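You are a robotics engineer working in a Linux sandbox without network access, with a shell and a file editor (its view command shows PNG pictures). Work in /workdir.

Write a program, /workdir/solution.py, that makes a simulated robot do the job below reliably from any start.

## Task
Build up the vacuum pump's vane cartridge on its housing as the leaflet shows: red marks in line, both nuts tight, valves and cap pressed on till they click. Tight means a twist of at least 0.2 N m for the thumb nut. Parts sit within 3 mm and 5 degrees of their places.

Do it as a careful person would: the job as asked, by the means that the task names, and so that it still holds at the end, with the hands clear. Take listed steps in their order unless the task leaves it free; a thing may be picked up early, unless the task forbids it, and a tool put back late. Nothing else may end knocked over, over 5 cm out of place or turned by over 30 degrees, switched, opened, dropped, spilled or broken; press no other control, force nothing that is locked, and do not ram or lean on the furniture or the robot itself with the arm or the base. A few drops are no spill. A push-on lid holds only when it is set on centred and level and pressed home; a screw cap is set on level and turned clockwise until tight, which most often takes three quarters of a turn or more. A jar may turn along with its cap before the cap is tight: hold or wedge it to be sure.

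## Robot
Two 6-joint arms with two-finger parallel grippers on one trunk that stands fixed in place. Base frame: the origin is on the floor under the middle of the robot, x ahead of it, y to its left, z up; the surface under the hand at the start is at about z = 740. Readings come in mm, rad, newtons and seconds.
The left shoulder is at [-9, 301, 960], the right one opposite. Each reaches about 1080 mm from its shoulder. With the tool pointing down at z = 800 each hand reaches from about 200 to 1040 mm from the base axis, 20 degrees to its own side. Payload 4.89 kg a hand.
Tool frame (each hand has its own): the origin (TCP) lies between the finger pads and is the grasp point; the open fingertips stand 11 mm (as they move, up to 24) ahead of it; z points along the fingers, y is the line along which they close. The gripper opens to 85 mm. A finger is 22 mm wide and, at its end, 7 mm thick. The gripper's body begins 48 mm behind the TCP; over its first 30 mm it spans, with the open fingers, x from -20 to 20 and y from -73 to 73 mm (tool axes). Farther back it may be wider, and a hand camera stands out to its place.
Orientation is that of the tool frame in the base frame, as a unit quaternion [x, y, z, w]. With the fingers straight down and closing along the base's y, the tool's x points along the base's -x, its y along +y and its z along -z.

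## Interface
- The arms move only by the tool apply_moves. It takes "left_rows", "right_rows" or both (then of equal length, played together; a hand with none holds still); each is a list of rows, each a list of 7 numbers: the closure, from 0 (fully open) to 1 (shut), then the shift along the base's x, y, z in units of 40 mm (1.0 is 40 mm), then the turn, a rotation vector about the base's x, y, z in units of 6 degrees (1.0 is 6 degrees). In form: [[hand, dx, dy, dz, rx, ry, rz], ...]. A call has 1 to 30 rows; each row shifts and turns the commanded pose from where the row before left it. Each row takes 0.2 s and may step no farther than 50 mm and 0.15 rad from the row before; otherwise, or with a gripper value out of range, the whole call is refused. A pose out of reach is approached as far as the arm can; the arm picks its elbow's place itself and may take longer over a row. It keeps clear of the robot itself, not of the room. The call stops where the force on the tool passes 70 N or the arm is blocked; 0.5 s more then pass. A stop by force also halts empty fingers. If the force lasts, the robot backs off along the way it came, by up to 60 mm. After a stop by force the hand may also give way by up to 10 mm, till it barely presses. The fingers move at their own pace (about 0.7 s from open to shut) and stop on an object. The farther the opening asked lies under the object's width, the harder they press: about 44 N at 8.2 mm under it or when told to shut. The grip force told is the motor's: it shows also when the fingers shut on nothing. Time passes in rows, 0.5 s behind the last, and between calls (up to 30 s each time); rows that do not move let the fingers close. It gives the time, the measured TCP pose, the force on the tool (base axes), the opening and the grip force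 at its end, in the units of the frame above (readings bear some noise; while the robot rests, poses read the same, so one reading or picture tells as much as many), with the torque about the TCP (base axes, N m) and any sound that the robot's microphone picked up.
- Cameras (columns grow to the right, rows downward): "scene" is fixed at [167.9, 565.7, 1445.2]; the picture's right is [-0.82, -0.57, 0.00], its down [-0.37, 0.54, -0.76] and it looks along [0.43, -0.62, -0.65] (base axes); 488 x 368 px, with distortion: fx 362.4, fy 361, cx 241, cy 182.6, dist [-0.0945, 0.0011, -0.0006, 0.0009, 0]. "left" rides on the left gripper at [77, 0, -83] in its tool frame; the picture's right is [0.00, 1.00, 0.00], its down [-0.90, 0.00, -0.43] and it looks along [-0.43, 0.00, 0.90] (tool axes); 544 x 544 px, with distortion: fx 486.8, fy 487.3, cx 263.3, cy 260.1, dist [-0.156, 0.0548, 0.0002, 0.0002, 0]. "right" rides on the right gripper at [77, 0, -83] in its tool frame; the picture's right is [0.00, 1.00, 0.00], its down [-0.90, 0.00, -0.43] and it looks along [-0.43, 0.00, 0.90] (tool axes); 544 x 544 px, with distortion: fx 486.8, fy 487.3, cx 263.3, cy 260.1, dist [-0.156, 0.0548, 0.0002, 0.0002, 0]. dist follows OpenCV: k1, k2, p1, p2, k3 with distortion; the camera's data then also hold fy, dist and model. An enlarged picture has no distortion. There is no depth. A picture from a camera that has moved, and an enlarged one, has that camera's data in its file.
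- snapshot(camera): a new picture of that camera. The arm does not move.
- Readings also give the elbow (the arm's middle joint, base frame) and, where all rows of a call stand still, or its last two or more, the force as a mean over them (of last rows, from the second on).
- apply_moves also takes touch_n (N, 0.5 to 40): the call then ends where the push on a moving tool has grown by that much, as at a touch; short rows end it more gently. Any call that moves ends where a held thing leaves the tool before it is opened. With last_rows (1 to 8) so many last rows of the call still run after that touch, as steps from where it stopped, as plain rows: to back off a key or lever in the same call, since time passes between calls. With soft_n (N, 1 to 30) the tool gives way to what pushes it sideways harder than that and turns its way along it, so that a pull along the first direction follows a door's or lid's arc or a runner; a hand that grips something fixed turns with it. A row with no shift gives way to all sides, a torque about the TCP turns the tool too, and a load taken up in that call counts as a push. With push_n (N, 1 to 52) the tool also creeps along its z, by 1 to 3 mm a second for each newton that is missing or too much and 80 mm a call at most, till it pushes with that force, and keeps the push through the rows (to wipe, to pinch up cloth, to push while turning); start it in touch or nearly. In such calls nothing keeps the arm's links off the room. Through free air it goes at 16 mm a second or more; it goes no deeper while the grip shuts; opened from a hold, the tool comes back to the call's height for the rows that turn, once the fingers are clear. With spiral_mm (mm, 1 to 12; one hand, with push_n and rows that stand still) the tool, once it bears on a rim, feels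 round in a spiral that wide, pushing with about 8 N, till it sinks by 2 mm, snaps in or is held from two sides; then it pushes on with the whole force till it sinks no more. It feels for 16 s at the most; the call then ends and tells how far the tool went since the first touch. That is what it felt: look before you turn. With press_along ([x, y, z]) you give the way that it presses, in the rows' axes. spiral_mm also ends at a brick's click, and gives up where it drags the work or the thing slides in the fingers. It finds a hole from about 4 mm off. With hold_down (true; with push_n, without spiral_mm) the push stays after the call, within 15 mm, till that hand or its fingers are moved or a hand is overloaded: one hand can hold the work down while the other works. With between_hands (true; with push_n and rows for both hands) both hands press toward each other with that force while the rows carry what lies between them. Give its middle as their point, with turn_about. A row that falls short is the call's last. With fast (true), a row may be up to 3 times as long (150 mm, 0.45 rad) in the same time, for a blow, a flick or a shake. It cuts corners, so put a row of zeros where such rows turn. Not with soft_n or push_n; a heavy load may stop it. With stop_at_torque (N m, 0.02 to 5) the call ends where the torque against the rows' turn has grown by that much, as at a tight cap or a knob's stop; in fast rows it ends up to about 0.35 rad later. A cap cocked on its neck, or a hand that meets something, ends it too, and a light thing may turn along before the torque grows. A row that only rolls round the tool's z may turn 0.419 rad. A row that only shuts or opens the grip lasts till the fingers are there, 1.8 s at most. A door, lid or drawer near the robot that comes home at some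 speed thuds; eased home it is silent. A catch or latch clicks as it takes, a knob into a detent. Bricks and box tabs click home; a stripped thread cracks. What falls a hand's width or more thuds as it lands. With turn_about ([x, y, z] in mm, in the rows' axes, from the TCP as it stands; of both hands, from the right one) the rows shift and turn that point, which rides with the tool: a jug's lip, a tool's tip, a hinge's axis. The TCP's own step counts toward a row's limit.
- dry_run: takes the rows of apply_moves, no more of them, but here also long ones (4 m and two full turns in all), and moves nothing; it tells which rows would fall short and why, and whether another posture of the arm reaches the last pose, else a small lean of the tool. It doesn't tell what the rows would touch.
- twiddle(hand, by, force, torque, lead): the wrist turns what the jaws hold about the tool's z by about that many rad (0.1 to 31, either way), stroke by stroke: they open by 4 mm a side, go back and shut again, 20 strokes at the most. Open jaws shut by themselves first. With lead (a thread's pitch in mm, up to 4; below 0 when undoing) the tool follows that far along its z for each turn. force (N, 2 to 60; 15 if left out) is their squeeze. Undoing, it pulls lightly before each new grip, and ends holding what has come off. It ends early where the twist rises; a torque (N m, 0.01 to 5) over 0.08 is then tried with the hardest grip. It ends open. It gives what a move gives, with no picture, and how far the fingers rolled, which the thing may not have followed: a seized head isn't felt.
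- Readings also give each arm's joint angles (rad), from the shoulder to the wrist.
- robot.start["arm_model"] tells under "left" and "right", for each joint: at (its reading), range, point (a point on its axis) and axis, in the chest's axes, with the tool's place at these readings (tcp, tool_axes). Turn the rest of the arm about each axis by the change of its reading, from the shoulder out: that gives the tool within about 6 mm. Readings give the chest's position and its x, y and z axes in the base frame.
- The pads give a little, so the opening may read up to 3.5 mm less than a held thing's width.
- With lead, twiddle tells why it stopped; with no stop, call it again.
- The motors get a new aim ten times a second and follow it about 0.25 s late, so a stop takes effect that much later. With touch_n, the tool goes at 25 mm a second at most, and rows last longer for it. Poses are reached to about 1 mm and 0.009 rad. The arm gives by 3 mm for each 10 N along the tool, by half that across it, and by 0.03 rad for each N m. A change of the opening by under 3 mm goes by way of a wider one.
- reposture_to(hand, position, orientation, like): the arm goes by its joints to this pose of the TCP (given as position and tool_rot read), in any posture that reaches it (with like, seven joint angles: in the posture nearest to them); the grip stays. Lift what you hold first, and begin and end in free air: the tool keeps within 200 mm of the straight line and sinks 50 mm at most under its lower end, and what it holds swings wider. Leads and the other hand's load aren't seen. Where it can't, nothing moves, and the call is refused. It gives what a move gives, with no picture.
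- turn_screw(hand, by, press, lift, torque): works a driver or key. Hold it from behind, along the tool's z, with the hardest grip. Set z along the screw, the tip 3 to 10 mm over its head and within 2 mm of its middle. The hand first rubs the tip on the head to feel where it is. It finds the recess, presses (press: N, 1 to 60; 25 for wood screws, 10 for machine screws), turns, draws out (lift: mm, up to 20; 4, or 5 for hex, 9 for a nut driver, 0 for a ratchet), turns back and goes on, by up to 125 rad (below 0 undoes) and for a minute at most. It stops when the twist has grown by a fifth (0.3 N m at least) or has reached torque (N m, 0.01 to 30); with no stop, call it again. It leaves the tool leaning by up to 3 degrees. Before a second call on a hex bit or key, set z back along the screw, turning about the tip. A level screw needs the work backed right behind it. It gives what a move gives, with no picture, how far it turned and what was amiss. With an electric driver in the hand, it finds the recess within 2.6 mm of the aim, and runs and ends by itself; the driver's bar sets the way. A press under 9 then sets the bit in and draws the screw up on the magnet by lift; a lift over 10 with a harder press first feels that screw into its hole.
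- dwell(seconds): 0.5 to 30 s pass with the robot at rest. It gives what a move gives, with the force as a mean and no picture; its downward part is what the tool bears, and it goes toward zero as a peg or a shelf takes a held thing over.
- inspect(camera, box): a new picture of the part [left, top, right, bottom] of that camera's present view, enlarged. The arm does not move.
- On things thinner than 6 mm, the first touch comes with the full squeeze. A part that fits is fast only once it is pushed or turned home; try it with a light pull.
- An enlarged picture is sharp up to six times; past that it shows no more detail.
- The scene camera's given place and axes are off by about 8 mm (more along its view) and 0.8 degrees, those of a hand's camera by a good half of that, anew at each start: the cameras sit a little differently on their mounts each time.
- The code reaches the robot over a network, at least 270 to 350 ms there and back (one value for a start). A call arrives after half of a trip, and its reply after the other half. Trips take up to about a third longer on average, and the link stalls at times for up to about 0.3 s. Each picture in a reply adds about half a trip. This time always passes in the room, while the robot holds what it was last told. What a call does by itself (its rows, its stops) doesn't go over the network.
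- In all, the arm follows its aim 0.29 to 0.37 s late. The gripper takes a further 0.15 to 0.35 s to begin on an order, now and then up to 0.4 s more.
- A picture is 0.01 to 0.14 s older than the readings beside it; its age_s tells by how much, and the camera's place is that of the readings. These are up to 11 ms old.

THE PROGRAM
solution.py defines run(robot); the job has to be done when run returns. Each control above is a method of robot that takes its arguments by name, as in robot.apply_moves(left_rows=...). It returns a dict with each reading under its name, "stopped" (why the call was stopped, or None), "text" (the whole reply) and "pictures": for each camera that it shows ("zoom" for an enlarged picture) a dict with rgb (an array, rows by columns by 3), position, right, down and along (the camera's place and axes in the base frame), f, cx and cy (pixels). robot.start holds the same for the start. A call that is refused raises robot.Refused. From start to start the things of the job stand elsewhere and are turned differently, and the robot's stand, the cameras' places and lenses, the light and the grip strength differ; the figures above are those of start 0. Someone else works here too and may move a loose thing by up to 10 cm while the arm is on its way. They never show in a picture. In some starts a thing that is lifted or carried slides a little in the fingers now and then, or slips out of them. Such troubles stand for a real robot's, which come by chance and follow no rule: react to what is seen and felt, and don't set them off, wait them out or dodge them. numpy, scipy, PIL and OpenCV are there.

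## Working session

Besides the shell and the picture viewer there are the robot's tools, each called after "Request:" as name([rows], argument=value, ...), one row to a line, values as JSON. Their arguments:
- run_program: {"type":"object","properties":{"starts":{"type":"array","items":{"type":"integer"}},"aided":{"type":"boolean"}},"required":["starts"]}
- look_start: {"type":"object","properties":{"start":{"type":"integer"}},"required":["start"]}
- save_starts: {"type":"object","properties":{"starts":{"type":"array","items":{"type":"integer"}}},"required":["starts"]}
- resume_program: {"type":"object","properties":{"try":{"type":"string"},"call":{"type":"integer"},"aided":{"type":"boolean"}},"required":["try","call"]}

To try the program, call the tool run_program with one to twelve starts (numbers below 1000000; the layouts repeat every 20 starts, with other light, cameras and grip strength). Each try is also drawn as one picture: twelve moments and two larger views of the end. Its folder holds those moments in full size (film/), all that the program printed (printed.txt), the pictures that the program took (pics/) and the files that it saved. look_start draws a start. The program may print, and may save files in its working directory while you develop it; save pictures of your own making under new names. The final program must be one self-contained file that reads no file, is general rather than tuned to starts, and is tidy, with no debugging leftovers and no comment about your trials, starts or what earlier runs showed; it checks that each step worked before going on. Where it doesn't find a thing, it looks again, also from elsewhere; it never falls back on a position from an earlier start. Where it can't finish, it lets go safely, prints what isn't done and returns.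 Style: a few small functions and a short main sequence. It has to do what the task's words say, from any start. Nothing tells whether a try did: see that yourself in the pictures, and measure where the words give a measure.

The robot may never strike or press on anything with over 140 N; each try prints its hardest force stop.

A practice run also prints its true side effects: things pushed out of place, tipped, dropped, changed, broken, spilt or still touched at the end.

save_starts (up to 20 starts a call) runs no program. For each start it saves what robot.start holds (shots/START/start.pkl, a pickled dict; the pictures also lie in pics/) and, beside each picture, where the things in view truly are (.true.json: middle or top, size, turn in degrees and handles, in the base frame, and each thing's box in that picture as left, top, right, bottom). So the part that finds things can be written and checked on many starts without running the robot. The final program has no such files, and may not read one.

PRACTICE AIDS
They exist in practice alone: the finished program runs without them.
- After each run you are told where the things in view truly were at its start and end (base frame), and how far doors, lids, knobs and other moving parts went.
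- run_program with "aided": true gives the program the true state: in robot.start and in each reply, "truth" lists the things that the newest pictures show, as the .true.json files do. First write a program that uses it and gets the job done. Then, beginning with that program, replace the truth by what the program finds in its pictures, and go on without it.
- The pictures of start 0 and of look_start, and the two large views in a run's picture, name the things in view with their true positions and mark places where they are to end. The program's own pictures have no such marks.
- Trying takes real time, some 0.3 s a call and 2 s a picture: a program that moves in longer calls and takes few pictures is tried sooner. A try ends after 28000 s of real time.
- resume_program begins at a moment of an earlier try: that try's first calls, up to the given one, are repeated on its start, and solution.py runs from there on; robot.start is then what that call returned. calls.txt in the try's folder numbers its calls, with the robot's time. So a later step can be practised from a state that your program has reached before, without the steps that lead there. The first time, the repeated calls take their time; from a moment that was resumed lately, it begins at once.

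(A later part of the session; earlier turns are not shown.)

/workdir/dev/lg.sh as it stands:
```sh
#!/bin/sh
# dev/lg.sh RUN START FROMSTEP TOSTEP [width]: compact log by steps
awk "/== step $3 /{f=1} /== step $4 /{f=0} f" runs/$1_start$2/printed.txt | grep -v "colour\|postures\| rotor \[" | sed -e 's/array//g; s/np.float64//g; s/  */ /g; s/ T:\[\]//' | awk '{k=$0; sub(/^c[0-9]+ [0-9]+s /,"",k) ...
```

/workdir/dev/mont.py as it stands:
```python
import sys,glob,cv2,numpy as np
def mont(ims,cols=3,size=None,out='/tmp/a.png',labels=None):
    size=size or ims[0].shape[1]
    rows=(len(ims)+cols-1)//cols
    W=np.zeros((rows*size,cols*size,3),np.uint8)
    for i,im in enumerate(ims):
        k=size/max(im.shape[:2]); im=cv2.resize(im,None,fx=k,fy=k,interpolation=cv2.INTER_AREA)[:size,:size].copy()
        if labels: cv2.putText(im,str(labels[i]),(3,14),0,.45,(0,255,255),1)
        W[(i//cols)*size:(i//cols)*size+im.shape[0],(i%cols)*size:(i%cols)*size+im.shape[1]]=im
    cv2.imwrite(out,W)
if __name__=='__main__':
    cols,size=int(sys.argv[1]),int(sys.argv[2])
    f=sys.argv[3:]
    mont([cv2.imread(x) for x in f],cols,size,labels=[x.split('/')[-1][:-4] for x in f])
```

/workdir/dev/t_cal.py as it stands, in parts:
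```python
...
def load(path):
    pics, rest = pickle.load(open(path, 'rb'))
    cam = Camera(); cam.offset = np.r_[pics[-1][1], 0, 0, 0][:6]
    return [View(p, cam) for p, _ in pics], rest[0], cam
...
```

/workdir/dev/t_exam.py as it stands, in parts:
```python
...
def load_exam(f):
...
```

```bash
cd /workdir && cat src/e_plan.py
```

```text
# ---------------------------------------------------------------- planning grips

BODY = np.array([(100.0, 0, -87), (-55, 0, -86), (48, 0, -190), (-48, 0, -190)])


@dataclass(eq=False)
class Step:
    """A place for a part, in the housing's frame."""
    kind: Kind
    x: float
    y: float
    z: float
    gates: tuple          # the heights at which the part meets something that guides it
    surface: float = None  # the height that the fingertips must stay over
    finish: str = ""
    period: float = None  # the turn after which the part is right again; 0 for any turn
    gap: float = 5.0      # how far the fingers open to let go

    def __post_init__(self):
        self.surface = self.z if self.surface is None else self.surface
        self.period = self.kind.period if self.period is None else self.period


def box_points(xs, ys, zs, spacing):
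    """Points on the leading face and the two x faces of a box in the tool's frame."""
    x, y, z = (np.linspace(*ends, int(abs(ends[1] - ends[0]) / step) + 2)
               for ends, step in ((xs, spacing), (ys, spacing), (zs, 2 * spacing)))
    return np.vstack([np.stack(np.meshgrid(*axes), -1).reshape(-1, 3) for axes in ((x, y, zs[:1]), (xs, y, z))])


@lru_cache(maxsize=30)
def hand_points(held, opened):
    """The room that the hand takes as its fingers go from one opening to a wider one."""
    tip, inner, outer = tip_ahead(held), held / 2, opened / 2
    spread = 65 + 12 * opened / FULL_OPENING
    finger = np.vstack([box_points((-11, 11), (inner, outer + 7), (tip, tip - 7), 3),
                        box_points((-11, 11), (inner, outer + 12.5), (tip - 6, tip - 41), 4),
                        box_points((-15, 15), (inner, outer + 33), (tip - 41, tip - 60), 4),
                        box_points((-17.5, 17.5), (min(inner, 9), spread), (tip - 63, -51), 5),
                        box_points((-20, 20), (0, spread), (-51, -106), 5)])
    barrel = [outline(r, r, r, 20)[0] + z * UP for r, z in ((38, -106), (45, -140), (48, -190))]
    return np.vstack([finger, finger * [1, -1, 1], *barrel, box_points((40, 100), (-18, 18), (-87, -125), 5),
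                      box_points((-55, -30), (-18, 18), (-86, -125), 5)])


def clearances(arm, tools, points, solids):
    """How much room the hand and the forearm's end have at some poses near one another, up to 6 mm."""
    points, joints = np.array([apply(tool, points) for tool in tools]), np.array([arm.joints(tool) for tool in tools])
    room, lowest, span = np.full(len(tools), 6.0), points[..., 2].min(0), 150 + 3 * max(map(leaning, tools))
    for solid in solids:
        room = np.minimum(room, distance_from(solid, joints).min(1) - 62)
        if distance_from(solid, apply(tools[0], -20 * UP)) < span:
            room = np.minimum(room, distance_from(solid, points[:, lowest < top_of(solid) + 6]).min(1, initial=6.0))
    return room


def headroom(arm, tool, points, solids):
    """How far over a pose the hand has room enough to move fast."""
    heights = np.arange(0, 130, 10)
    rooms = clearances(arm, [raised(tool, height) for height in heights], points, solids)
    return heights[np.argmax(rooms >= min(4.5, rooms.max() - 1))]


def standing_out(solids, z):
    """The solids that rise over a surface which the hand is not going to pass."""
    return [solid for solid in solids if top_of(solid) > z + 1]


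def in_reach(arm, tool):
    """Whether the arm gets to a pose from above, with its wrist and the hand's body off the bench."""
    lowest = min(apply(tool, BODY)[:, 2].min(), arm.joints(tool)[:, 2].min() - 62)
    return (lowest > arm.housing[2, 3] - HOUSING_HEIGHT + 10
            and arm.reaches(tool) and arm.reaches(raised(tool, max(0, 890 - tool[2, 3]))))


@dataclass(eq=False)
class Grip:
    """A way to hold a part: its pose in the tool's frame, its width, and the opening round it."""
    kind: Kind
    pose: np.ndarray
    width: float
    opened: float
    turned: "Grip" = None  # the same grip on the part as it is set down, if it is turned on the way

    @property
    def carried(self):
        return self.turned or self

    def tool(self, place):
        return place @ inverse(self.pose)

    def points(self, gap):
        return hand_points(max(0, self.width - 2), self.width + gap)

    def fits(self, width):
        return max(1.5, self.width - 4) < width < self.width + 2

    def lift(self, depth):
        """How far over its seat the part is let go, if that lies so deep under a surface."""
        tips = apply(inverse(self.pose), [(x, 0, tip_ahead(self.width)) for x in (-11, 11)])
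        return max(0.0, depth + 0.8 - tips[:, 2].min())

    def contact(self):
        """How much of the part's axis lies between the pads."""
        kind = self.kind.upright
        axis = apply(self.pose @ self.kind.turn, np.outer(np.arange(kind.neck + 1.5, kind.height - 1, 0.25), UP))
        return 0.25 * np.sum((abs(axis[:, 0]) < 11) & (abs(axis[:, 2] - tip_ahead(self.width) + 15) < 15))


def grip_of(kind, yaw, shift, gap, lean, bite):
    a, b, r, height = kind.size
    width = 2 * (r + (a - r) * abs(np.sin(np.radians(yaw))) + (b - r) * abs(np.cos(np.radians(yaw)))) * (bite > 0)
    lowest = (1.2 if height > 6 else 0.3) + 11 * np.sin(np.radians(abs(lean)))
    tips = pose(yaw=yaw) @ pose(shift, 0, max(height - bite, lowest), pitch=lean)
    return Grip(kind, inverse(tips @ DOWN @ pose(z=-tip_ahead(max(0, width - 2)))), width, width + gap)


def plain_grips(kind, exact):
    """Batches of like grips that keep a part as it rests, with their costs; exact ones stand upright."""
    a, b, r, _ = kind.size
    reach = 7 if r == b else 9 if a < 20 else 18 if exact else 36
    shifts = [0] if kind is NUT and exact else np.linspace(-reach, reach, 19 if exact else 7)
    skews = [0] if exact or a > 20 else [0, 90] if kind.righted else [0, 90, 75, 105, 60, 120]
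    ways = [range(0, 360, 15)] if r == b else [(skew, skew + 180) for skew in skews]
    if kind.righted and kind.size[3] > 5 and r < b:
        shifts = [0]
    leans = [0] if exact or kind.height < 6 else [0, -12, 12, -22, 22, -30, 30]
    bites = [kind.bite] if exact or kind.righted else [kind.bite, 4.0]
    styles = [(1.8 * abs(shift) / reach + 0.1 * abs(lean) + 0.25 * (13 - gap) + 2 * (bite < kind.bite)
               + 3 * (yaws[0] % 90 > 0), yaws, (shift, gap, lean, bite))
              for yaws in ways for shift in shifts for gap in (13, 8, 5) for lean in leans for bite in bites]
    for cost, yaws, style in sorted(styles, key=lambda style: style[0]):
        yield cost, [grip_of(kind, yaw, *style) for yaw in yaws]


def turning_grip(kind, side, shift, gap, lean):
    """A grip that leans toward the end that is to come up, with the camera on one side or the other."""
    grip = grip_of(kind, 90 - 90 * side, side * shift, gap, side * lean, kind.bite)
    return replace(grip, turned=replace(grip, kind=kind.righted, pose=grip.pose @ kind.turn @ inverse(kind.righted.turn)))


def turning_grips(kind):
    """Batches of like grips that give a fallen part a quarter turn, with their costs."""
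    styles, drop = [], 0.7 if kind.upright in (TALL_VANE, SHORT_VANE) else 7
    for lean in (35, 42, 49, 55, 61):
        grips = {shift: turning_grip(kind, 1, shift, 0, lean) for shift in np.arange(-12, kind.size[0] + 15, 0.5)}
        worths = {shift: min(grip.contact(), 8) - 0.5 * grip.turned.lift(0) + 0.01 * shift
                  for shift, grip in grips.items() if grip.contact() > 2 and grip.turned.lift(0) < drop}
        if worths:
            shift = max(worths, key=worths.get)
            styles += [(0.25 * (13 - gap) + 0.05 * abs(lean - 45) + 0.4 * (8.6 - worths[shift]), side, shift, gap, lean)
                       for side in (1, -1) for gap in (13, 8, 5)]
    for cost, *style in sorted(styles):
        grip = turning_grip(kind, *style)
        yield cost, [replace(grip, pose=grip.pose @ pose(yaw=spin)) for spin in np.arange(0, 360, kind.period or 15)]


def best_setting(arm, grip, step, seat, solids):
    """Of the ways round that a held part may go to its seat, the roomiest: its room and pose."""
    seats = [seat @ pose(yaw=turn) for turn in np.arange(0, 360, step.period or 10)]
    tools = {k: grip.tool(raised(seat, grip.lift(step.surface - step.z))) for k, seat in enumerate(seats)}
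    tools = {k: tool for k, tool in tools.items() if in_reach(arm, tool)}
    if not tools:
        return -np.inf, None
    solids = standing_out(solids, seat[2, 3] + step.surface - step.z)
    room = clearances(arm, list(tools.values()), grip.points(step.gap), solids)
    best = np.argmax(np.minimum(room, 3) - [0.004 * abs(arm.twist(tool)) for tool in tools.values()])
    return room[best], seats[list(tools)[best]]


def best_grip(arm, part, batches, bench, step, seat):
    """The roomiest grip on a part that has room at the part's next seat too."""
    best, best_worth, settings = None, -np.inf, {}
    near, solids = bench.around(part), bench.obstacles(but=part)
    for cost, grips in batches:
        if 10 - cost < best_worth + 0.5:
            break
        grips = [grip for grip in grips if in_reach(arm, grip.tool(part.pose)) and grip.lift(part.sunk) < 0.6]
        if not grips:
            continue
        tools = [grip.tool(part.pose) for grip in grips]
        rooms = clearances(arm, tools, grips[0].points(grips[0].opened - grips[0].width), near)
        for grip, tool, room in zip(grips, tools, rooms):
            key = tuple(np.round(grip.carried.pose[:3, 0 if step.period else 2:], 2).flat)
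            if room > 1.2 and key not in settings:
                settings[key] = best_setting(arm, grip.carried, step, seat, solids)[0]
            if room > 1.2 and settings[key] > 0.2:
                worth = min(room, 5) + 2 * min(settings[key], 2.5) - cost - 0.004 * abs(arm.twist(tool))
                if worth > best_worth:
                    best, best_worth = grip, worth
    return best


def best_drag(arm, part, solids):
    """Where shut fingertips can bear on a part, and the shift that slides it into the open."""
    solids, border = standing_out(solids, part.pose[2, 3] - rise(part)), surround(part, -1, 0.5)
    level = pose(*apply(part.pose, part.size[3] * UP) - part.size[3] * UP, heading(part.pose))
    shifts = 45 * outline(1, 1, 1, 24)[1]
    paths = border + shifts[:, None, None] * np.linspace(0, 1, 7)[:, None, None]
    room = np.min([distance_outside(solid.size, apply(inverse(solid.pose), paths)).min(2) for solid in solids], axis=0)
    worths = np.minimum(room[:, -1], 70) + 20 * np.minimum(room.min(1) - room[0, 0], 0) - 0.2 * shifts[:, 0]
    spots = product(*(np.linspace(-1, 1, count) * max(half - 9, 5) for half, count in zip(part.size, (7, 5))))
    tools = (grip_of(part.kind, yaw, 0, 0, lean, 0).tool(level @ pose(*spot, 11 * np.sin(np.radians(abs(lean)))))
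             for lean, spot, yaw in product((0, 15, -15), sorted(spots, key=np.linalg.norm), range(0, 360, 15)))
    tools = list(islice((tool for tool in tools if in_reach(arm, tool)
                         and clearances(arm, [tool], hand_points(0, 0), solids)[0] > 1), 40))
    for shift in shifts[np.argsort(-worths)[:4]] if tools else ():
        rooms = np.min([clearances(arm, [nudged(tool, share * shift) for tool in tools], hand_points(0, 0), solids)
                        for share in (0, 0.5, 1)], axis=0)
        best = np.argmax(np.minimum(rooms, 3) - [0.15 * apart(tool, part.pose) for tool in tools])
        if rooms[best] > 1:
            return tools[best], shift
    return None
```

```bash
cd /workdir && export OMP_NUM_THREADS=1 OPENBLAS_NUM_THREADS=1; cat dev/lib.py | head -60; cat > /tmp/ex.py <<'E'
import sys
src=open('/workdir/dev/t_exam.py').read().split("if __name__")[0]
exec(src)
sys.path.insert(0,'/workdir/dev')
from mont import mont
ims=[];labels=[]
for n in sys.argv[2:]:
    j,part,radius,seen,truth,views=load_exam(f'/workdir/runs/{sys.argv[1]}/e{int(n):04d}.pkl')
    for v in views:
        im=(255*(v.rgb/255.)**0.6).astype(np.uint8)[...,::-1]
        ims.append(im);labels.append(n)
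    while len(ims)%3: ims.append(np.zeros_like(ims[0])); labels.append('')
mont(ims,6,260,labels=labels)
E
python3 /tmp/ex.py 023_start218 217 236 379 400 414 448
```

```text
import glob,pickle,json,sys,time
sys.path.insert(0,'/workdir/dev')
from mont import mont
for _f in sorted(glob.glob('/workdir/src/*.py'))+['/workdir/dev/debug.py']: exec(compile(open(_f).read(),_f,'exec'))
def say(*a,**k): pass
def draw(view,parts,label=True):
    im=view.rgb[...,::-1].copy()
    for p in parts:
        e=moved(p.kind.edges,p.pose); e=e[showing(e,view.pose[:3,3])]
        for u in view.project(e[:,0]):
            if abs(u).max()<3000: cv2.circle(im,(int(u[0]*8),int(u[1]*8)),4,(0,255,0),-1,cv2.LINE_AA,3)
        u=view.project(p.pose[:3,3])
        if label and abs(u).max()<3000: cv2.putText(im,f'{p.kind.name[:9]} {p.score:.2f}',(int(u[0])+8,int(u[1])-8),0,.4,(0,0,255),1)
    return im
def survey_log(d):
    L=pickle.load(open(d+'/log.pkl','rb')); C={'left':Camera(),'right':Camera()}
    for p in L: p['v']=C[p['h']].view(p,nudged(pose(*p['tool'][0]),0,Rotation.from_quat(p['tool'][1]).as_rotvec(degrees=True)))
    T={(t['name'],*t['centre']):t for p in L if p.get('truth') for t in p['truth']}
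    return L,C,list(T.values())
def calibrated_log(d,close=False):
    L,C,T=survey_log(d); c=pickle.load(open('/workdir/dev/cal.pkl','rb'))[d]
    for h in C: C[h].error,C[h].scale=c[h][:2]
    if close: return [p['v'] for p in L if p['tag']!='survey']
    return [p['v'] for p in L if p['tag']=='survey'],T,c['H']
KINDS={k.name:k for k in _KINDS if not k.righted}
def loadv(f):
    label,pic,err,scale,off,wood,parts=pickle.load(open(f,'rb'))[:7]
    c=Camera(); c.error,c.scale,c.offset,c.wood=err,scale,np.r_[off,0,0,0][:6],wood
    return label,View(pic,c),[Part(KINDS[n] if isinstance(n,str) else _KINDS[n],p,s) for n,p,s in parts]
class FakeRobot:
    class Refused(Exception): pass
    def __init__(s,k=0): s.start=pickle.load(open(f'/workdir/shots/{k}/start.pkl','rb'))
def load_job(f):
    j=Job(FakeRobot()); restore(j,pickle.load(open(f,'rb'))); return j
def loadpic(f):
    p=json.load(open(f[:-4]+'.json')); p['rgb']=cv2.imread(f)[...,::-1].copy(); return p
def replay_views(d):
    fs=[f for f in sorted(glob.glob(d+'/pics/*.png')) if not f.split('/')[-1].startswith('000')][:23]
    C=[Camera(),Camera()]
    return [View(loadpic(f),C[i>=13]) for i,f in enumerate(fs)]
def truth_of(k):
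    import os
    T={}
    for f in glob.glob(f'/workdir/shots/{k%20}/pics/*.true.json'):
        j=json.load(open(f))
        for t in (j if isinstance(j,list) else j.get('things',[])): T[(t['name'],*t['centre'])]=t
    return list(T.values())
```

View /tmp/a.png

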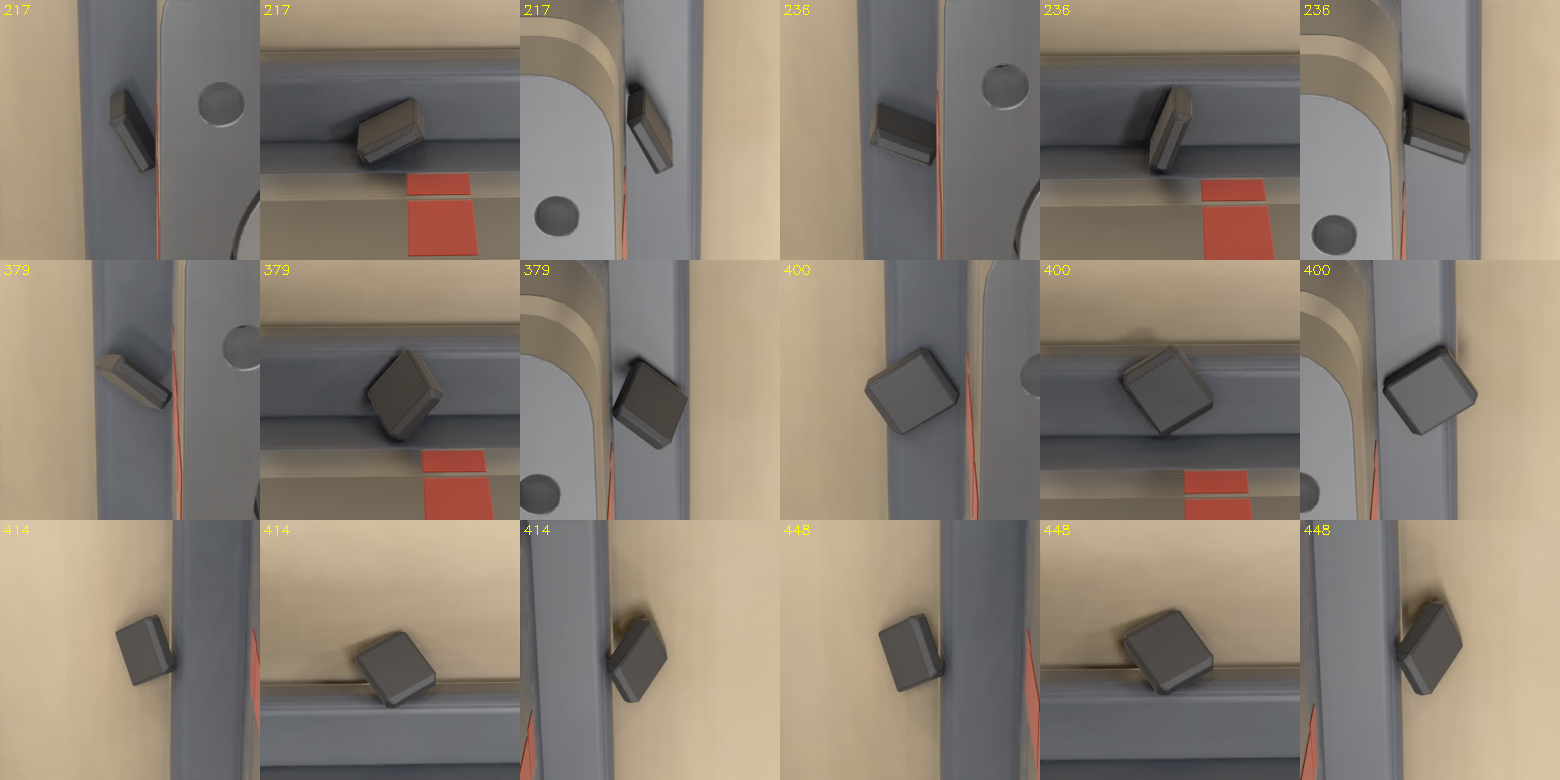

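```bash
cd /workdir && for d in runs/*; do k=${d##*start}; if [ $((k%20)) = 18 ]; then echo $d; grep -h "plan (6.25\|parts \[" $d/printed.txt | sed -e 's/array//g; s/np.float64//g; s/  */ /g' | cut -c1-700 | head -6; fi; done; sh dev/lg.sh 023 218 7 8 170; python3 - <<'E'
import json,glob
for k in (18,1018):
  for f in glob.glob(f'/workdir/shots/{k}/pics/*.true.json'):
    j=json.load(open(f))
    for t in (j if isinstance(j,list) else j.get('things',[])):
        if 'vane' in t['name'] and t['centre'][1]<300: print(k,f[-20:],t['name'],t['centre'],t.get('turn'))
E
```

```text
runs/014_start58
c48 87s parts [('dowel pin', 763, -273, 1.0), ('dowel pin', 763, -345, 1.0), ('bearing cap', 791, -75, 0.96), ('exhaust valve', 683, -225, 0.93), ('exhaust valve', 694, -268, 0.92), ('short rotor', 554, 134, 0.9), ('tall vane', 727, -255, 0.9), ('tall vane', 727, -291, 0.9), ('tall stator', 750, 41, 0.89), ('tall rotor', 682, 129, 0.87), ('middle plate', 786, 276, 0.86), ('end cover', 383, -21, 0.84), ('short stator', 482, -74, 0.84), ('spacer collar', 780, -183, 0.81), ('shaft seal', 577, -448, 0.8), ('spacer collar', 568, -265, 0.8), ('thumb nut', 859, -403, 0.79), ('short vane', 516, -194, 0.7), ('thumb nut', 423, -231, 0.7), ('short vane', 682, -119, 0.65)] 
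runs/015_start78
c48 80s parts [('dowel pin', 763, -273, 1.0), ('dowel pin', 763, -345, 1.0), ('bearing cap', 791, -74, 0.94), ('exhaust valve', 683, -226, 0.94), ('short rotor', 554, 134, 0.93), ('short stator', 482, -74, 0.93), ('tall stator', 749, 41, 0.92), ('tall rotor', 681, 129, 0.91), ('middle plate', 785, 277, 0.91), ('tall vane', 727, -255, 0.9), ('tall vane', 727, -291, 0.9), ('end cover', 383, -21, 0.89), ('spacer collar', 780, -182, 0.87), ('exhaust valve', 694, -267, 0.85), ('thumb nut', 859, -403, 0.78), ('shaft seal', 577, -448, 0.76), ('spacer collar', 568, -265, 0.73), ('short vane', 516, -194, 0.71), ('thumb nut', 423, -230, 0.68), ('short vane', 681, -118, 0.6)] 
c51 119s plan (6.25, 1.95, 0.5, 23.6) [ 727.3 -255.4 750.97] -89.90 right plain direct 
c93 209s plan (6.25, 1.95, 0.5, 23.6) [ 727.37 -291.4 750.97] -89.90 right plain direct 
c157 333s plan (6.25, 1.95, 0.5, 15.6) [ 516.85 -193.5 738.97] -5.11 right plain direct 
c181 407s plan (6.25, 1.95, 0.5, 15.6) [ 681.41 -118.74 750.97] 123.96 right None None 
runs/016_start118
c48 82s parts [('dowel pin', 764, -272, 1.0), ('dowel pin', 764, -344, 1.0), ('bearing cap', 791, -75, 0.95), ('short rotor', 554, 134, 0.93), ('exhaust valve', 694, -267, 0.93), ('exhaust valve', 685, -224, 0.92), ('tall stator', 750, 41, 0.92), ('short stator', 482, -74, 0.91), ('tall vane', 728, -254, 0.9), ('tall vane', 728, -290, 0.9), ('tall rotor', 682, 129, 0.89), ('end cover', 383, -21, 0.88), ('middle plate', 785, 276, 0.87), ('thumb nut', 860, -403, 0.83), ('short vane', 516, -194, 0.83), ('shaft seal', 577, -448, 0.81), ('spacer collar', 780, -182, 0.79), ('spacer collar', 568, -265, 0.78), ('thumb nut', 424, -231, 0.72), ('short vane', 855, -321, 0.67)] 
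c122 278s plan (6.25, 1.95, 0.5, 23.6) [ 728.09 -254.92 751.49] -90.01 right plain direct 
c143 318s plan (6.25, 1.95, 0.5, 23.6) [ 728.08 -290.92 751.49] -90.01 right plain direct 
c218 475s plan (6.25, 1.95, 0.5, 15.6) [ 517.11 -194.09 739.49] -4.80 right plain direct 
c275 612s plan (6.25, 1.95, 0.5, 15.6) [ 682.32 -118.8 751.49] 117.88 right None None 
c295 688s plan (6.25, 1.95, 0.5, 15.6) [ 682.28 -118.82 751.49] 117.77 right None None 
runs/017_start138
c48 83s parts [('dowel pin', 763, -273, 1.0), ('dowel pin', 763, -345, 1.0), ('bearing cap', 791, -75, 0.94), ('tall stator', 749, 41, 0.94), ('tall rotor', 682, 130, 0.94), ('exhaust valve', 684, -225, 0.93), ('short rotor', 554, 134, 0.93), ('short stator', 482, -74, 0.92), ('exhaust valve', 694, -267, 0.92), ('tall vane', 727, -255, 0.9), ('tall vane', 727, -291, 0.9), ('end cover', 383, -21, 0.9), ('middle plate', 785, 276, 0.89), ('spacer collar', 568, -265, 0.85), ('spacer collar', 780, -182, 0.85), ('short vane', 516, -193, 0.83), ('thumb nut', 859, -402, 0.83), ('thumb nut', 423, -230, 0.73), ('short vane', 854, -321, 0.7), ('shaft seal', 577, -446, 0.61)] 
c51 120s plan (6.25, 1.95, 0.5, 15.6) [ 517.01 -193.63 739.89] -4.70 right plain direct 
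c68 155s plan (6.25, 1.95, 0.5, 15.6) [ 515.61 -194.63 739.89] 174.29 right plain direct 
c291 822s plan (6.25, 1.95, 0.5, 23.6) [ 727.27 -255.12 751.89] -89.91 right plain direct 
c330 927s plan (6.25, 1.95, 0.5, 23.6) [595.79 -20.23 739.89] -59.91 right plain direct 
c335 947s plan (6.25, 1.95, 0.5, 23.6) [595.79 -20.23 739.89] -59.91 right plain direct 
runs/018_start158
c48 82s parts [('dowel pin', 763, -274, 1.0), ('dowel pin', 763, -346, 1.0), ('exhaust valve', 684, -226, 0.97), ('bearing cap', 791, -76, 0.96), ('short rotor', 553, 133, 0.93), ('tall rotor', 681, 129, 0.91), ('tall stator', 749, 40, 0.91), ('tall vane', 727, -256, 0.9), ('tall vane', 727, -292, 0.9), ('middle plate', 785, 275, 0.88), ('exhaust valve', 693, -269, 0.88), ('short stator', 481, -75, 0.87), ('thumb nut', 860, -404, 0.87), ('end cover', 383, -22, 0.86), ('spacer collar', 780, -183, 0.85), ('spacer collar', 568, -266, 0.82), ('shaft seal', 577, -449, 0.8), ('short vane', 682, -118, 0.78), ('thumb nut', 424, -231, 0.75), ('short vane', 516, -194, 0.7), ('thumb nut', 586, 427, 0.5
c127 303s plan (6.25, 1.95, 0.5, 23.6) [ 727.4 -256.14 751.65] -90.10 right plain direct 
c146 342s plan (6.25, 1.95, 0.5, 23.6) [ 727.33 -292.14 751.65] -90.10 right plain direct 
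c222 543s plan (6.25, 1.95, 0.5, 15.6) [ 682.02 -118.82 751.65] 118.41 right plain ((0.0), (-120.0)) 
c271 701s plan (6.25, 1.95, 0.5, 15.6) [ 516.97 -193.78 739.65] 172.77 right plain direct 
c291 758s plan (6.25, 1.95, 0.5, 15.6) [ 681.86 -118.66 751.65] -61.97 right plain ((0.0), (-120.0)) 
runs/019_start178
c48 82s parts [('dowel pin', 764, -273, 1.0), ('dowel pin', 764, -345, 1.0), ('bearing cap', 791, -76, 0.94), ('exhaust valve', 684, -225, 0.92), ('short rotor', 554, 133, 0.92), ('tall stator', 749, 40, 0.91), ('tall vane', 728, -255, 0.9), ('tall vane', 728, -291, 0.9), ('end cover', 384, -22, 0.88), ('short stator', 482, -75, 0.87), ('tall rotor', 682, 129, 0.86), ('middle plate', 786, 276, 0.85), ('spacer collar', 780, -183, 0.83), ('exhaust valve', 694, -269, 0.79), ('spacer collar', 568, -266, 0.75), ('thumb nut', 860, -404, 0.73), ('short vane', 517, -194, 0.72), ('thumb nut', 424, -231, 0.62), ('short vane', 682, -118, 0.6), ('shaft seal', 577, -446, 0.56)] 
c113 283s plan (6.25, 1.95, 0.5, 23.6) [ 728.13 -255.97 751.65] -89.98 right plain direct 
c129 318s plan (6.25, 1.95, 0.5, 23.6) [ 728.14 -291.97 751.65] -89.98 right plain direct 
c217 534s plan (6.25, 1.95, 0.5, 15.6) [ 517.32 -194.14 739.65] -5.23 right plain direct 
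c236 576s plan (6.25, 1.95, 0.5, 15.6) [ 682.44 -119.15 751.65] 117.86 right plain ((0.0), (-120.0)) 
c270 692s plan (6.25, 1.95, 0.5, 15.6) [ 680.55 -120.38 751.65] 174.22 right plain ((0.0), (-120.0)) 
runs/020_start118
c48 75s parts [('dowel pin', 763, -273, 1.0), ('dowel pin', 763, -345, 1.0), ('bearing cap', 791, -75, 0.95), ('short rotor', 555, 134, 0.94), ('exhaust valve', 684, -225, 0.94), ('tall stator', 750, 41, 0.91), ('exhaust valve', 694, -267, 0.91), ('tall vane', 727, -255, 0.9), ('tall vane', 727, -291, 0.9), ('short stator', 483, -74, 0.9), ('tall rotor', 682, 129, 0.88), ('end cover', 384, -22, 0.88), ('middle plate', 785, 276, 0.87), ('thumb nut', 860, -403, 0.83), ('short vane', 516, -193, 0.81), ('shaft seal', 577, -448, 0.81), ('spacer collar', 780, -182, 0.81), ('spacer collar', 568, -265, 0.79), ('thumb nut', 424, -230, 0.7), ('short vane', 858, -321, 0.65)] 
runs/020_start178
c48 75s parts [('dowel pin', 764, -274, 1.0), ('dowel pin', 764, -346, 1.0), ('bearing cap', 791, -76, 0.93), ('exhaust valve', 684, -225, 0.92), ('tall stator', 749, 41, 0.91), ('short rotor', 554, 133, 0.91), ('tall vane', 728, -256, 0.9), ('tall vane', 728, -292, 0.9), ('tall rotor', 682, 129, 0.89), ('short stator', 482, -75, 0.87), ('end cover', 384, -22, 0.87), ('middle plate', 785, 276, 0.86), ('spacer collar', 780, -183, 0.83), ('exhaust valve', 694, -269, 0.77), ('thumb nut', 860, -404, 0.73), ('spacer collar', 568, -266, 0.7), ('thumb nut', 424, -231, 0.63), ('short vane', 517, -194, 0.62), ('short vane', 682, -118, 0.61), ('shaft seal', 577, -446, 0.55)] 
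runs/023_start218
c48 76s parts [('dowel pin', 763, -273, 1.0), ('dowel pin', 763, -345, 1.0), ('bearing cap', 791, -75, 0.94), ('exhaust valve', 684, -225, 0.92), ('short rotor', 554, 134, 0.91), ('tall rotor', 682, 129, 0.91), ('tall vane', 727, -255, 0.9), ('tall vane', 727, -291, 0.9), ('tall stator', 749, 41, 0.89), ('short stator', 482, -74, 0.88), ('exhaust valve', 693, -268, 0.88), ('end cover', 384, -21, 0.86), ('middle plate', 785, 276, 0.86), ('thumb nut', 859, -404, 0.79), ('spacer collar', 568, -266, 0.78), ('spacer collar', 780, -182, 0.77), ('short vane', 516, -194, 0.7), ('thumb nut', 423, -231, 0.67), ('short vane', 681, -119, 0.65), ('shaft seal', 576, -446, 0.56)] 
c114 238s plan (6.25, 1.95, 0.5, 23.6) [ 727.64 -255.68 751.89] -89.95 right plain direct 
c130 271s plan (6.25, 1.95, 0.5, 23.6) [ 727.67 -291.68 751.89] -89.95 right plain direct 
c217 468s plan (6.25, 1.95, 0.5, 15.6) [ 682.12 -118.94 751.89] 116.88 right plain ((0.0), (-120.0)) 
c324 717s plan (6.25, 1.95, 0.5, 15.6) [ 517.09 -193.56 739.89] 173.02 right plain direct 
c379 832s plan (6.25, 1.95, 0.5, 15.6) [ 677.25 -121.69 752.39] 138.43 right None None 
c176 372s == step 7 short stator 
c179 380s plan (48.0, 29.0, 11.0, 16.0) [483.19 -75.23 739.89] -99.25 right plain direct 
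c181 383s look short stator 16.00 right [483.19 -75.23 739.89] [2.51 2.67 0. ] 0.11 [v15]
c187 399s examined short stator [483.19 -75.23 747.89] 16 16.00 [501.4 -64.89 747.89] 0 0.00 [e187]
the short stator is not where it seemed to be
c187 399s recover [484.4 -97.6 906.6] 85.10 
c191 406s search short stator [((48.0, 29.0, 11.0, 16.0), ([548., -63., 740.]), 0.78)] [] [v16]
c197 419s examined short stator [548.39 -62.97 747.89] 8 16.00 [549.2 -62.72 747.89] 0 0.95 [e197]
c197 419s plan (48.0, 29.0, 11.0, 16.0) [549.2 -62.72 739.89] -94.92 right plain direct 
c199 423s look short stator 16.00 right [549.2 -62.72 739.89] [-0. -0.02 0. ] 0.68 [v17]
c202 428s gripped 57.90 free 0 room 6.00 grip [ 0. -0. 22.68] 0 71.00 slip [ 0.79 0.48 -1.57] 
c205 435s off by [-0.34 -0.24 0.3 ] [-0. 0.16 0.11] 
c206 440s lowered 3.90 
c207 446s wiggled [-0.08 -0.04 -0.1 ] [ 0.08 0.24 -0.05] 
c211 455s check short stator True [ 0.13 -0.37 0.38] 0.02 0.79 [v18]
18 /000_scene.true.json short vane [682.0, -119.0, 760.0] None
18 /000_right.true.json short vane [682.0, -119.0, 760.0] None
18 s/000_left.true.json short vane [682.0, -119.0, 760.0] None
1018 /000_scene.true.json tall vane [728.0, -256.0, 764.0] None
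1018 /000_scene.true.json tall vane [728.0, -292.0, 764.0] None
1018 /000_scene.true.json short vane [517.0, -194.0, 748.0] None
1018 /000_scene.true.json short vane [682.0, -119.0, 760.0] None
1018 /000_right.true.json tall vane [728.0, -256.0, 764.0] None
1018 /000_right.true.json tall vane [728.0, -292.0, 764.0] None
1018 /000_right.true.json short vane [517.0, -194.0, 748.0] None
1018 /000_right.true.json short vane [682.0, -119.0, 760.0] None
1018 s/000_left.true.json tall vane [728.0, -256.0, 764.0] None
1018 s/000_left.true.json tall vane [728.0, -292.0, 764.0] None
1018 s/000_left.true.json short vane [517.0, -194.0, 748.0] None
1018 s/000_left.true.json short vane [682.0, -119.0, 760.0] None
```

```bash
cd /workdir && cat src/d_arm.py; sed -n 1,400p src/a_shapes.py | grep -n "def \|^[A-Z_]* =\|^class" | cut -c1-170
```

```text
# ---------------------------------------------------------------- the arms

DOWN = pose(pitch=180)
FULL_OPENING = 85.3
WRIST_BACK, WRIST_INSET, WRIST_LINK, FOREARM_OFFSET, ARM_REACH = 242.0, 134.0, 100.0, 127.0, 812.0
STILL = [0.0] * 6


def tip_ahead(opening):
    """How far the fingertips stand ahead of the TCP; they swing on links as they close."""
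    return np.sqrt(57.5 ** 2 - (37 - (FULL_OPENING - opening) / 2) ** 2) - 33.3


def raised(matrix, height):
    return nudged(matrix, height * UP)


def aimed(point, distance, yaw, pitch=0.0, aside=0.0):
    """The tool pose from which the camera looks at a point."""
    return pose(*point, yaw, pitch) @ DOWN @ pose(pitch=-25.5) @ pose(0, aside, -distance, yaw=90) @ inverse(MOUNT)


class Arm:
    def __init__(self, robot, side):
        self.robot, self.side, self.camera = robot, side, Camera()
        self.lens = robot.start["pictures"][side]
        self.outward = 1 if side == "left" else -1
        self.base = np.add(robot.start["arm_model"][side]["point"][0], robot.start["chest position"])
        self.rest = pose(450, 370 * self.outward, 1080) @ DOWN
        self.opening = FULL_OPENING
        self.latched = False  # whether the part last taken has been heard to click, and not to come off since
        self.housing = None   # the housing's pose as this arm's camera sees it
        self.held = None      # the grip on the part in the fingers
        self.note(robot.start)

    def note(self, reply):
        self.tool = pose(*reply[self.side + "_position"])
        self.tool[:3, :3] = Rotation.from_quat(reply[self.side + "_tool_rot"]).as_matrix()
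        self.width = reply[self.side + "_width"]
        for sound in re.findall("snap|click|pop", str(reply.get("heard"))):
            self.latched = sound != "pop"
        return reply

    # ---- what the arm can do

    def wrist(self, tool):
        """The wrist's centre, the way its link points, and the way across the arm's plane."""
        centre = apply(tool, -WRIST_BACK * UP)
        x, y, _ = centre - self.base
        angle = np.arctan2(y, x) + self.outward * np.arcsin(min(1, WRIST_INSET / np.hypot(x, y)))
        across = np.array([-np.sin(angle), np.cos(angle), 0])
        link = np.cross(tool[:3, 2], across)
        return centre, link / np.linalg.norm(link), across

    def twist(self, tool):
        """How far the last joint is turned from its middle."""
        x, y, _ = self.wrist(tool)[1] @ tool[:3, :3]
        return np.degrees(np.arctan2(-y, -x))

    def joints(self, tool):
        """The middles of the three housings at the end of the forearm."""
        centre, link, across = self.wrist(tool)
        inner = centre - WRIST_LINK * link
        return np.array([centre, inner, inner + self.outward * FOREARM_OFFSET * across])

    def reaches(self, tool):
        """Whether the arm gets to a pose, with its wrist clear of the other hand at its rest."""
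        joints = self.joints(tool)
        span = np.sqrt(np.sum((joints[1] - self.base) ** 2) - WRIST_INSET ** 2)
        room = np.linalg.norm(joints[:, :2] - self.rest[:2, 3] * [1, -1], axis=1).min()
        return 140 < span < ARM_REACH and abs(self.twist(tool)) < 160 and room > 210

    # ---- moving

    def rows(self, start, end, pace):
        """Rows along a straight line, turning the way round that the wrist can go."""
        turn = self.twist(end) - self.twist(start)
        turn += wrap(heading(end) - heading(start) - turn)
        lean = turn_between(start, pose(yaw=-turn) @ end)
        shift = end[:3, 3] - start[:3, 3]
        count = int(max(np.linalg.norm(shift) / pace, np.hypot(turn, np.linalg.norm(lean)) / 8.2)) + 1
        poses = [pose(yaw=turn * k / count) @ nudged(start, 0, lean * k / count) for k in range(count + 1)]
        return [[*shift / count / 40, *turn_between(a, b) / 6] for a, b in zip(poses, poses[1:])]

    def play(self, rows, **options):
        """Run rows; only a guarded move may be stopped, and nothing held may get lost."""
        rows = [[float(v) for v in (1 - self.opening / FULL_OPENING, *row)] for row in rows]
        for first in range(0, len(rows), 30):
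            reply = self.note(self.robot.apply_moves(**{self.side + "_rows": rows[first:first + 30]}, **options))
            if self.held and not self.held.fits(self.width):
                name, self.held = self.held.kind.name, None
                raise Trouble(f"the {name} has left the fingers")
            if reply["stopped"] and not options:
                raise Trouble(f"the {self.side} arm {reply['stopped']}")
            if reply["stopped"]:
                break
        return reply

    def move(self, *poses, pace=45.0, **options):
        """Go through poses, with a pause at each corner so that it is not cut."""
        rows, start = [], self.tool
        for end in poses:
            if end is poses[-1] or not np.allclose(start, end, rtol=0, atol=[0.02, 0.02, 0.02, 3]):
                rows += self.rows(start, end, pace) + [STILL] * (not options)
                start = end
        return self.play(rows, **options)

    def settle(self, tool, point, tolerance):
        """Correct the pose till a point of the tool's frame stands at its place."""
        for _ in range(4):
            error = apply(tool, point) - apply(self.tool, point)
            askew = np.linalg.norm(turn_between(self.tool, tool)) > 0.55
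            if np.linalg.norm(error * [1, 1, 0.5]) < tolerance and not askew:
                break
            self.play(self.rows(self.tool, tool if askew else nudged(self.tool, error), 45))

    def lower(self, z, touch):
        """Go straight down till the TCP is at a height or the push has grown by touch newtons."""
        return self.move(raised(self.tool, min(z - self.tool[2, 3], -1.0)), pace=3, touch_n=touch)

    def wiggle(self, centre, radius, twist):
        """Push down lightly while going to and fro across a spot, each time in a new direction."""
        share = np.linspace(0, 1, 29)
        way = radius * np.sin(7 * np.pi * share) * np.exp(1j * np.pi * share)
        path = np.c_[centre[0] + way.real, centre[1] + way.imag, twist * np.sin(4 * np.pi * share)]
        steps = np.diff(path, axis=0, prepend=[[*self.tool[:2, 3], 0]])
        return self.play([[x / 40, y / 40, 0, 0, 0, yaw / 6] for x, y, yaw in steps], push_n=5, press_along=[0, 0, -1])

    def set_fingers(self, opening):
        self.held, self.opening = None, float(np.clip(opening, 0, FULL_OPENING))
        self.play([STILL])

    # ---- looking

    def snapshot(self):
        return self.camera.view(self.robot.snapshot(camera=self.side)["pictures"][self.side], self.tool)

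    def close_up(self, point, radius):
        """An enlarged picture of what lies within a radius of a point."""
        lens, local = self.lens, apply(inverse(self.tool @ MOUNT @ self.camera.error), point)
        flat = local[:2] / local[2]
        half = np.clip(lens["f"] * radius / local[2], 46, 270)
        middle = flat * (1 + lens["dist"][0] * flat @ flat) * lens["f"] + [lens["cx"], lens["cy"]]
        middle = np.clip(middle, half, len(lens["rgb"]) - half)
        reply = self.robot.inspect(camera=self.side, box=[float(v) for v in (*middle - half, *middle + half)])
        return self.camera.view(reply["pictures"]["zoom"], self.tool)
20:UP = np.array([0.0, 0.0, 1.0])
23:class Trouble(Exception):
27:class Missing(Exception):
33:def pose(x=0.0, y=0.0, z=0.0, yaw=0.0, pitch=0.0, roll=0.0):
40:def inverse(matrix):
44:def apply(matrix, points):
48:def nudged(matrix, shift, turn=(0.0, 0.0, 0.0)):
56:def turn_between(start, end):
60:def heading(matrix):
65:def leaning(matrix):
70:def wrap(angle, period=360.0):
74:def apart(first, second):
83:def outline(a, b, r, count):
96:def samples(*vectors):
100:def rim(a, b, r, z, count, face=UP):
105:def mark(x, y, z, r, count=12, a=None, b=None, face=UP):
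111:def line(start, end, count, face=UP):
117:def sides(a, b, r, heights):
128:def prism(a, b, r, foot, top, count):
133:def bevel(a, b, z, face):
141:def moved(edges, matrix):
147:STUDS = [(-37.0, 0.0), (37.0, 0.0)]
148:DOWEL_HOLES = [(-26.0, -20.5), (26.0, -20.5)]
149:NIPPLES = [(-17.0, 19.0), (17.0, 19.0)]
155:def plate_edges(top, *more):
161:class Kind:
175:    def height(self):
179:    def upright(self):
183:    def round(self):
187:    def all_round(self):
190:    def above(self, z):
196:def round_kind(name, colour, r, height, foot, top, marks, rings, **rest):
204:def rotor_kind(name, height):
212:def vane_kind(name, colour, height, bite):
218:def lying(kind, period, yaw=0):
226:def upside_down(side):
232:PLATE = (48.0, 29.0, 11.0)
233:SEAL = round_kind("shaft seal", "red", 11, 8, 0.25, 7.85, [mark(0, 0, 7.4, 6.6, 24)], [6.6], bite=4.5)
238:MIDDLE_PLATE = Kind("middle plate", "steel", (*PLATE, 10.0), 360,
240:COVER = Kind("end cover", "steel", (*PLATE, 12.0), 360,
243:DOWEL = Kind("dowel pin", "steel", (2.5, 2.5, 2.5, 84.0), 0,
246:COLLAR = round_kind("spacer collar", "black", 8, 10, 0.6, 9.5, [mark(0, 0, 10.1, 3.95, 16)], [3.95], bite=8)
247:NUT = round_kind("thumb nut", "brass", 12.45, 15, 5, 14.5, [mark(0, 0, 15.2, 3.95, 16)], [3.95, 6.7], bite=9, neck=5)
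248:CAP = round_kind("bearing cap", "blue", 12.15, 12, 0.2, 11.2, [], [10.45], bite=8)
249:VALVE = round_kind("exhaust valve", "green", 7, 12, 0.35, 11.3, [], [4.3], bite=6)
251:FALLEN = {kind: [lying(kind, 180, 90), lying(kind, 180)] for kind in (TALL_VANE, SHORT_VANE)}
255:HOUSING = Kind("housing", "steel", (*PLATE, 0.0), 360,
260:RACK = Kind("rack", "steel", (75.0, 34.0, 0.5, RACK_HEIGHT), 360,
266:class Part:
273:    def size(self):
277:    def middle(self):
281:    def tilted(self):
285:    def body(self):
291:class Solid:
297:def post(frame, x, y, radius, height):
301:def rise(solid):
306:def top_of(solid):
310:def distance_outside(size, points):
317:def distance_from(solid, points):
322:def surround(solid, margin, z, count=32):
326:def stacked(first, second):
331:def overlap(first, second):
```

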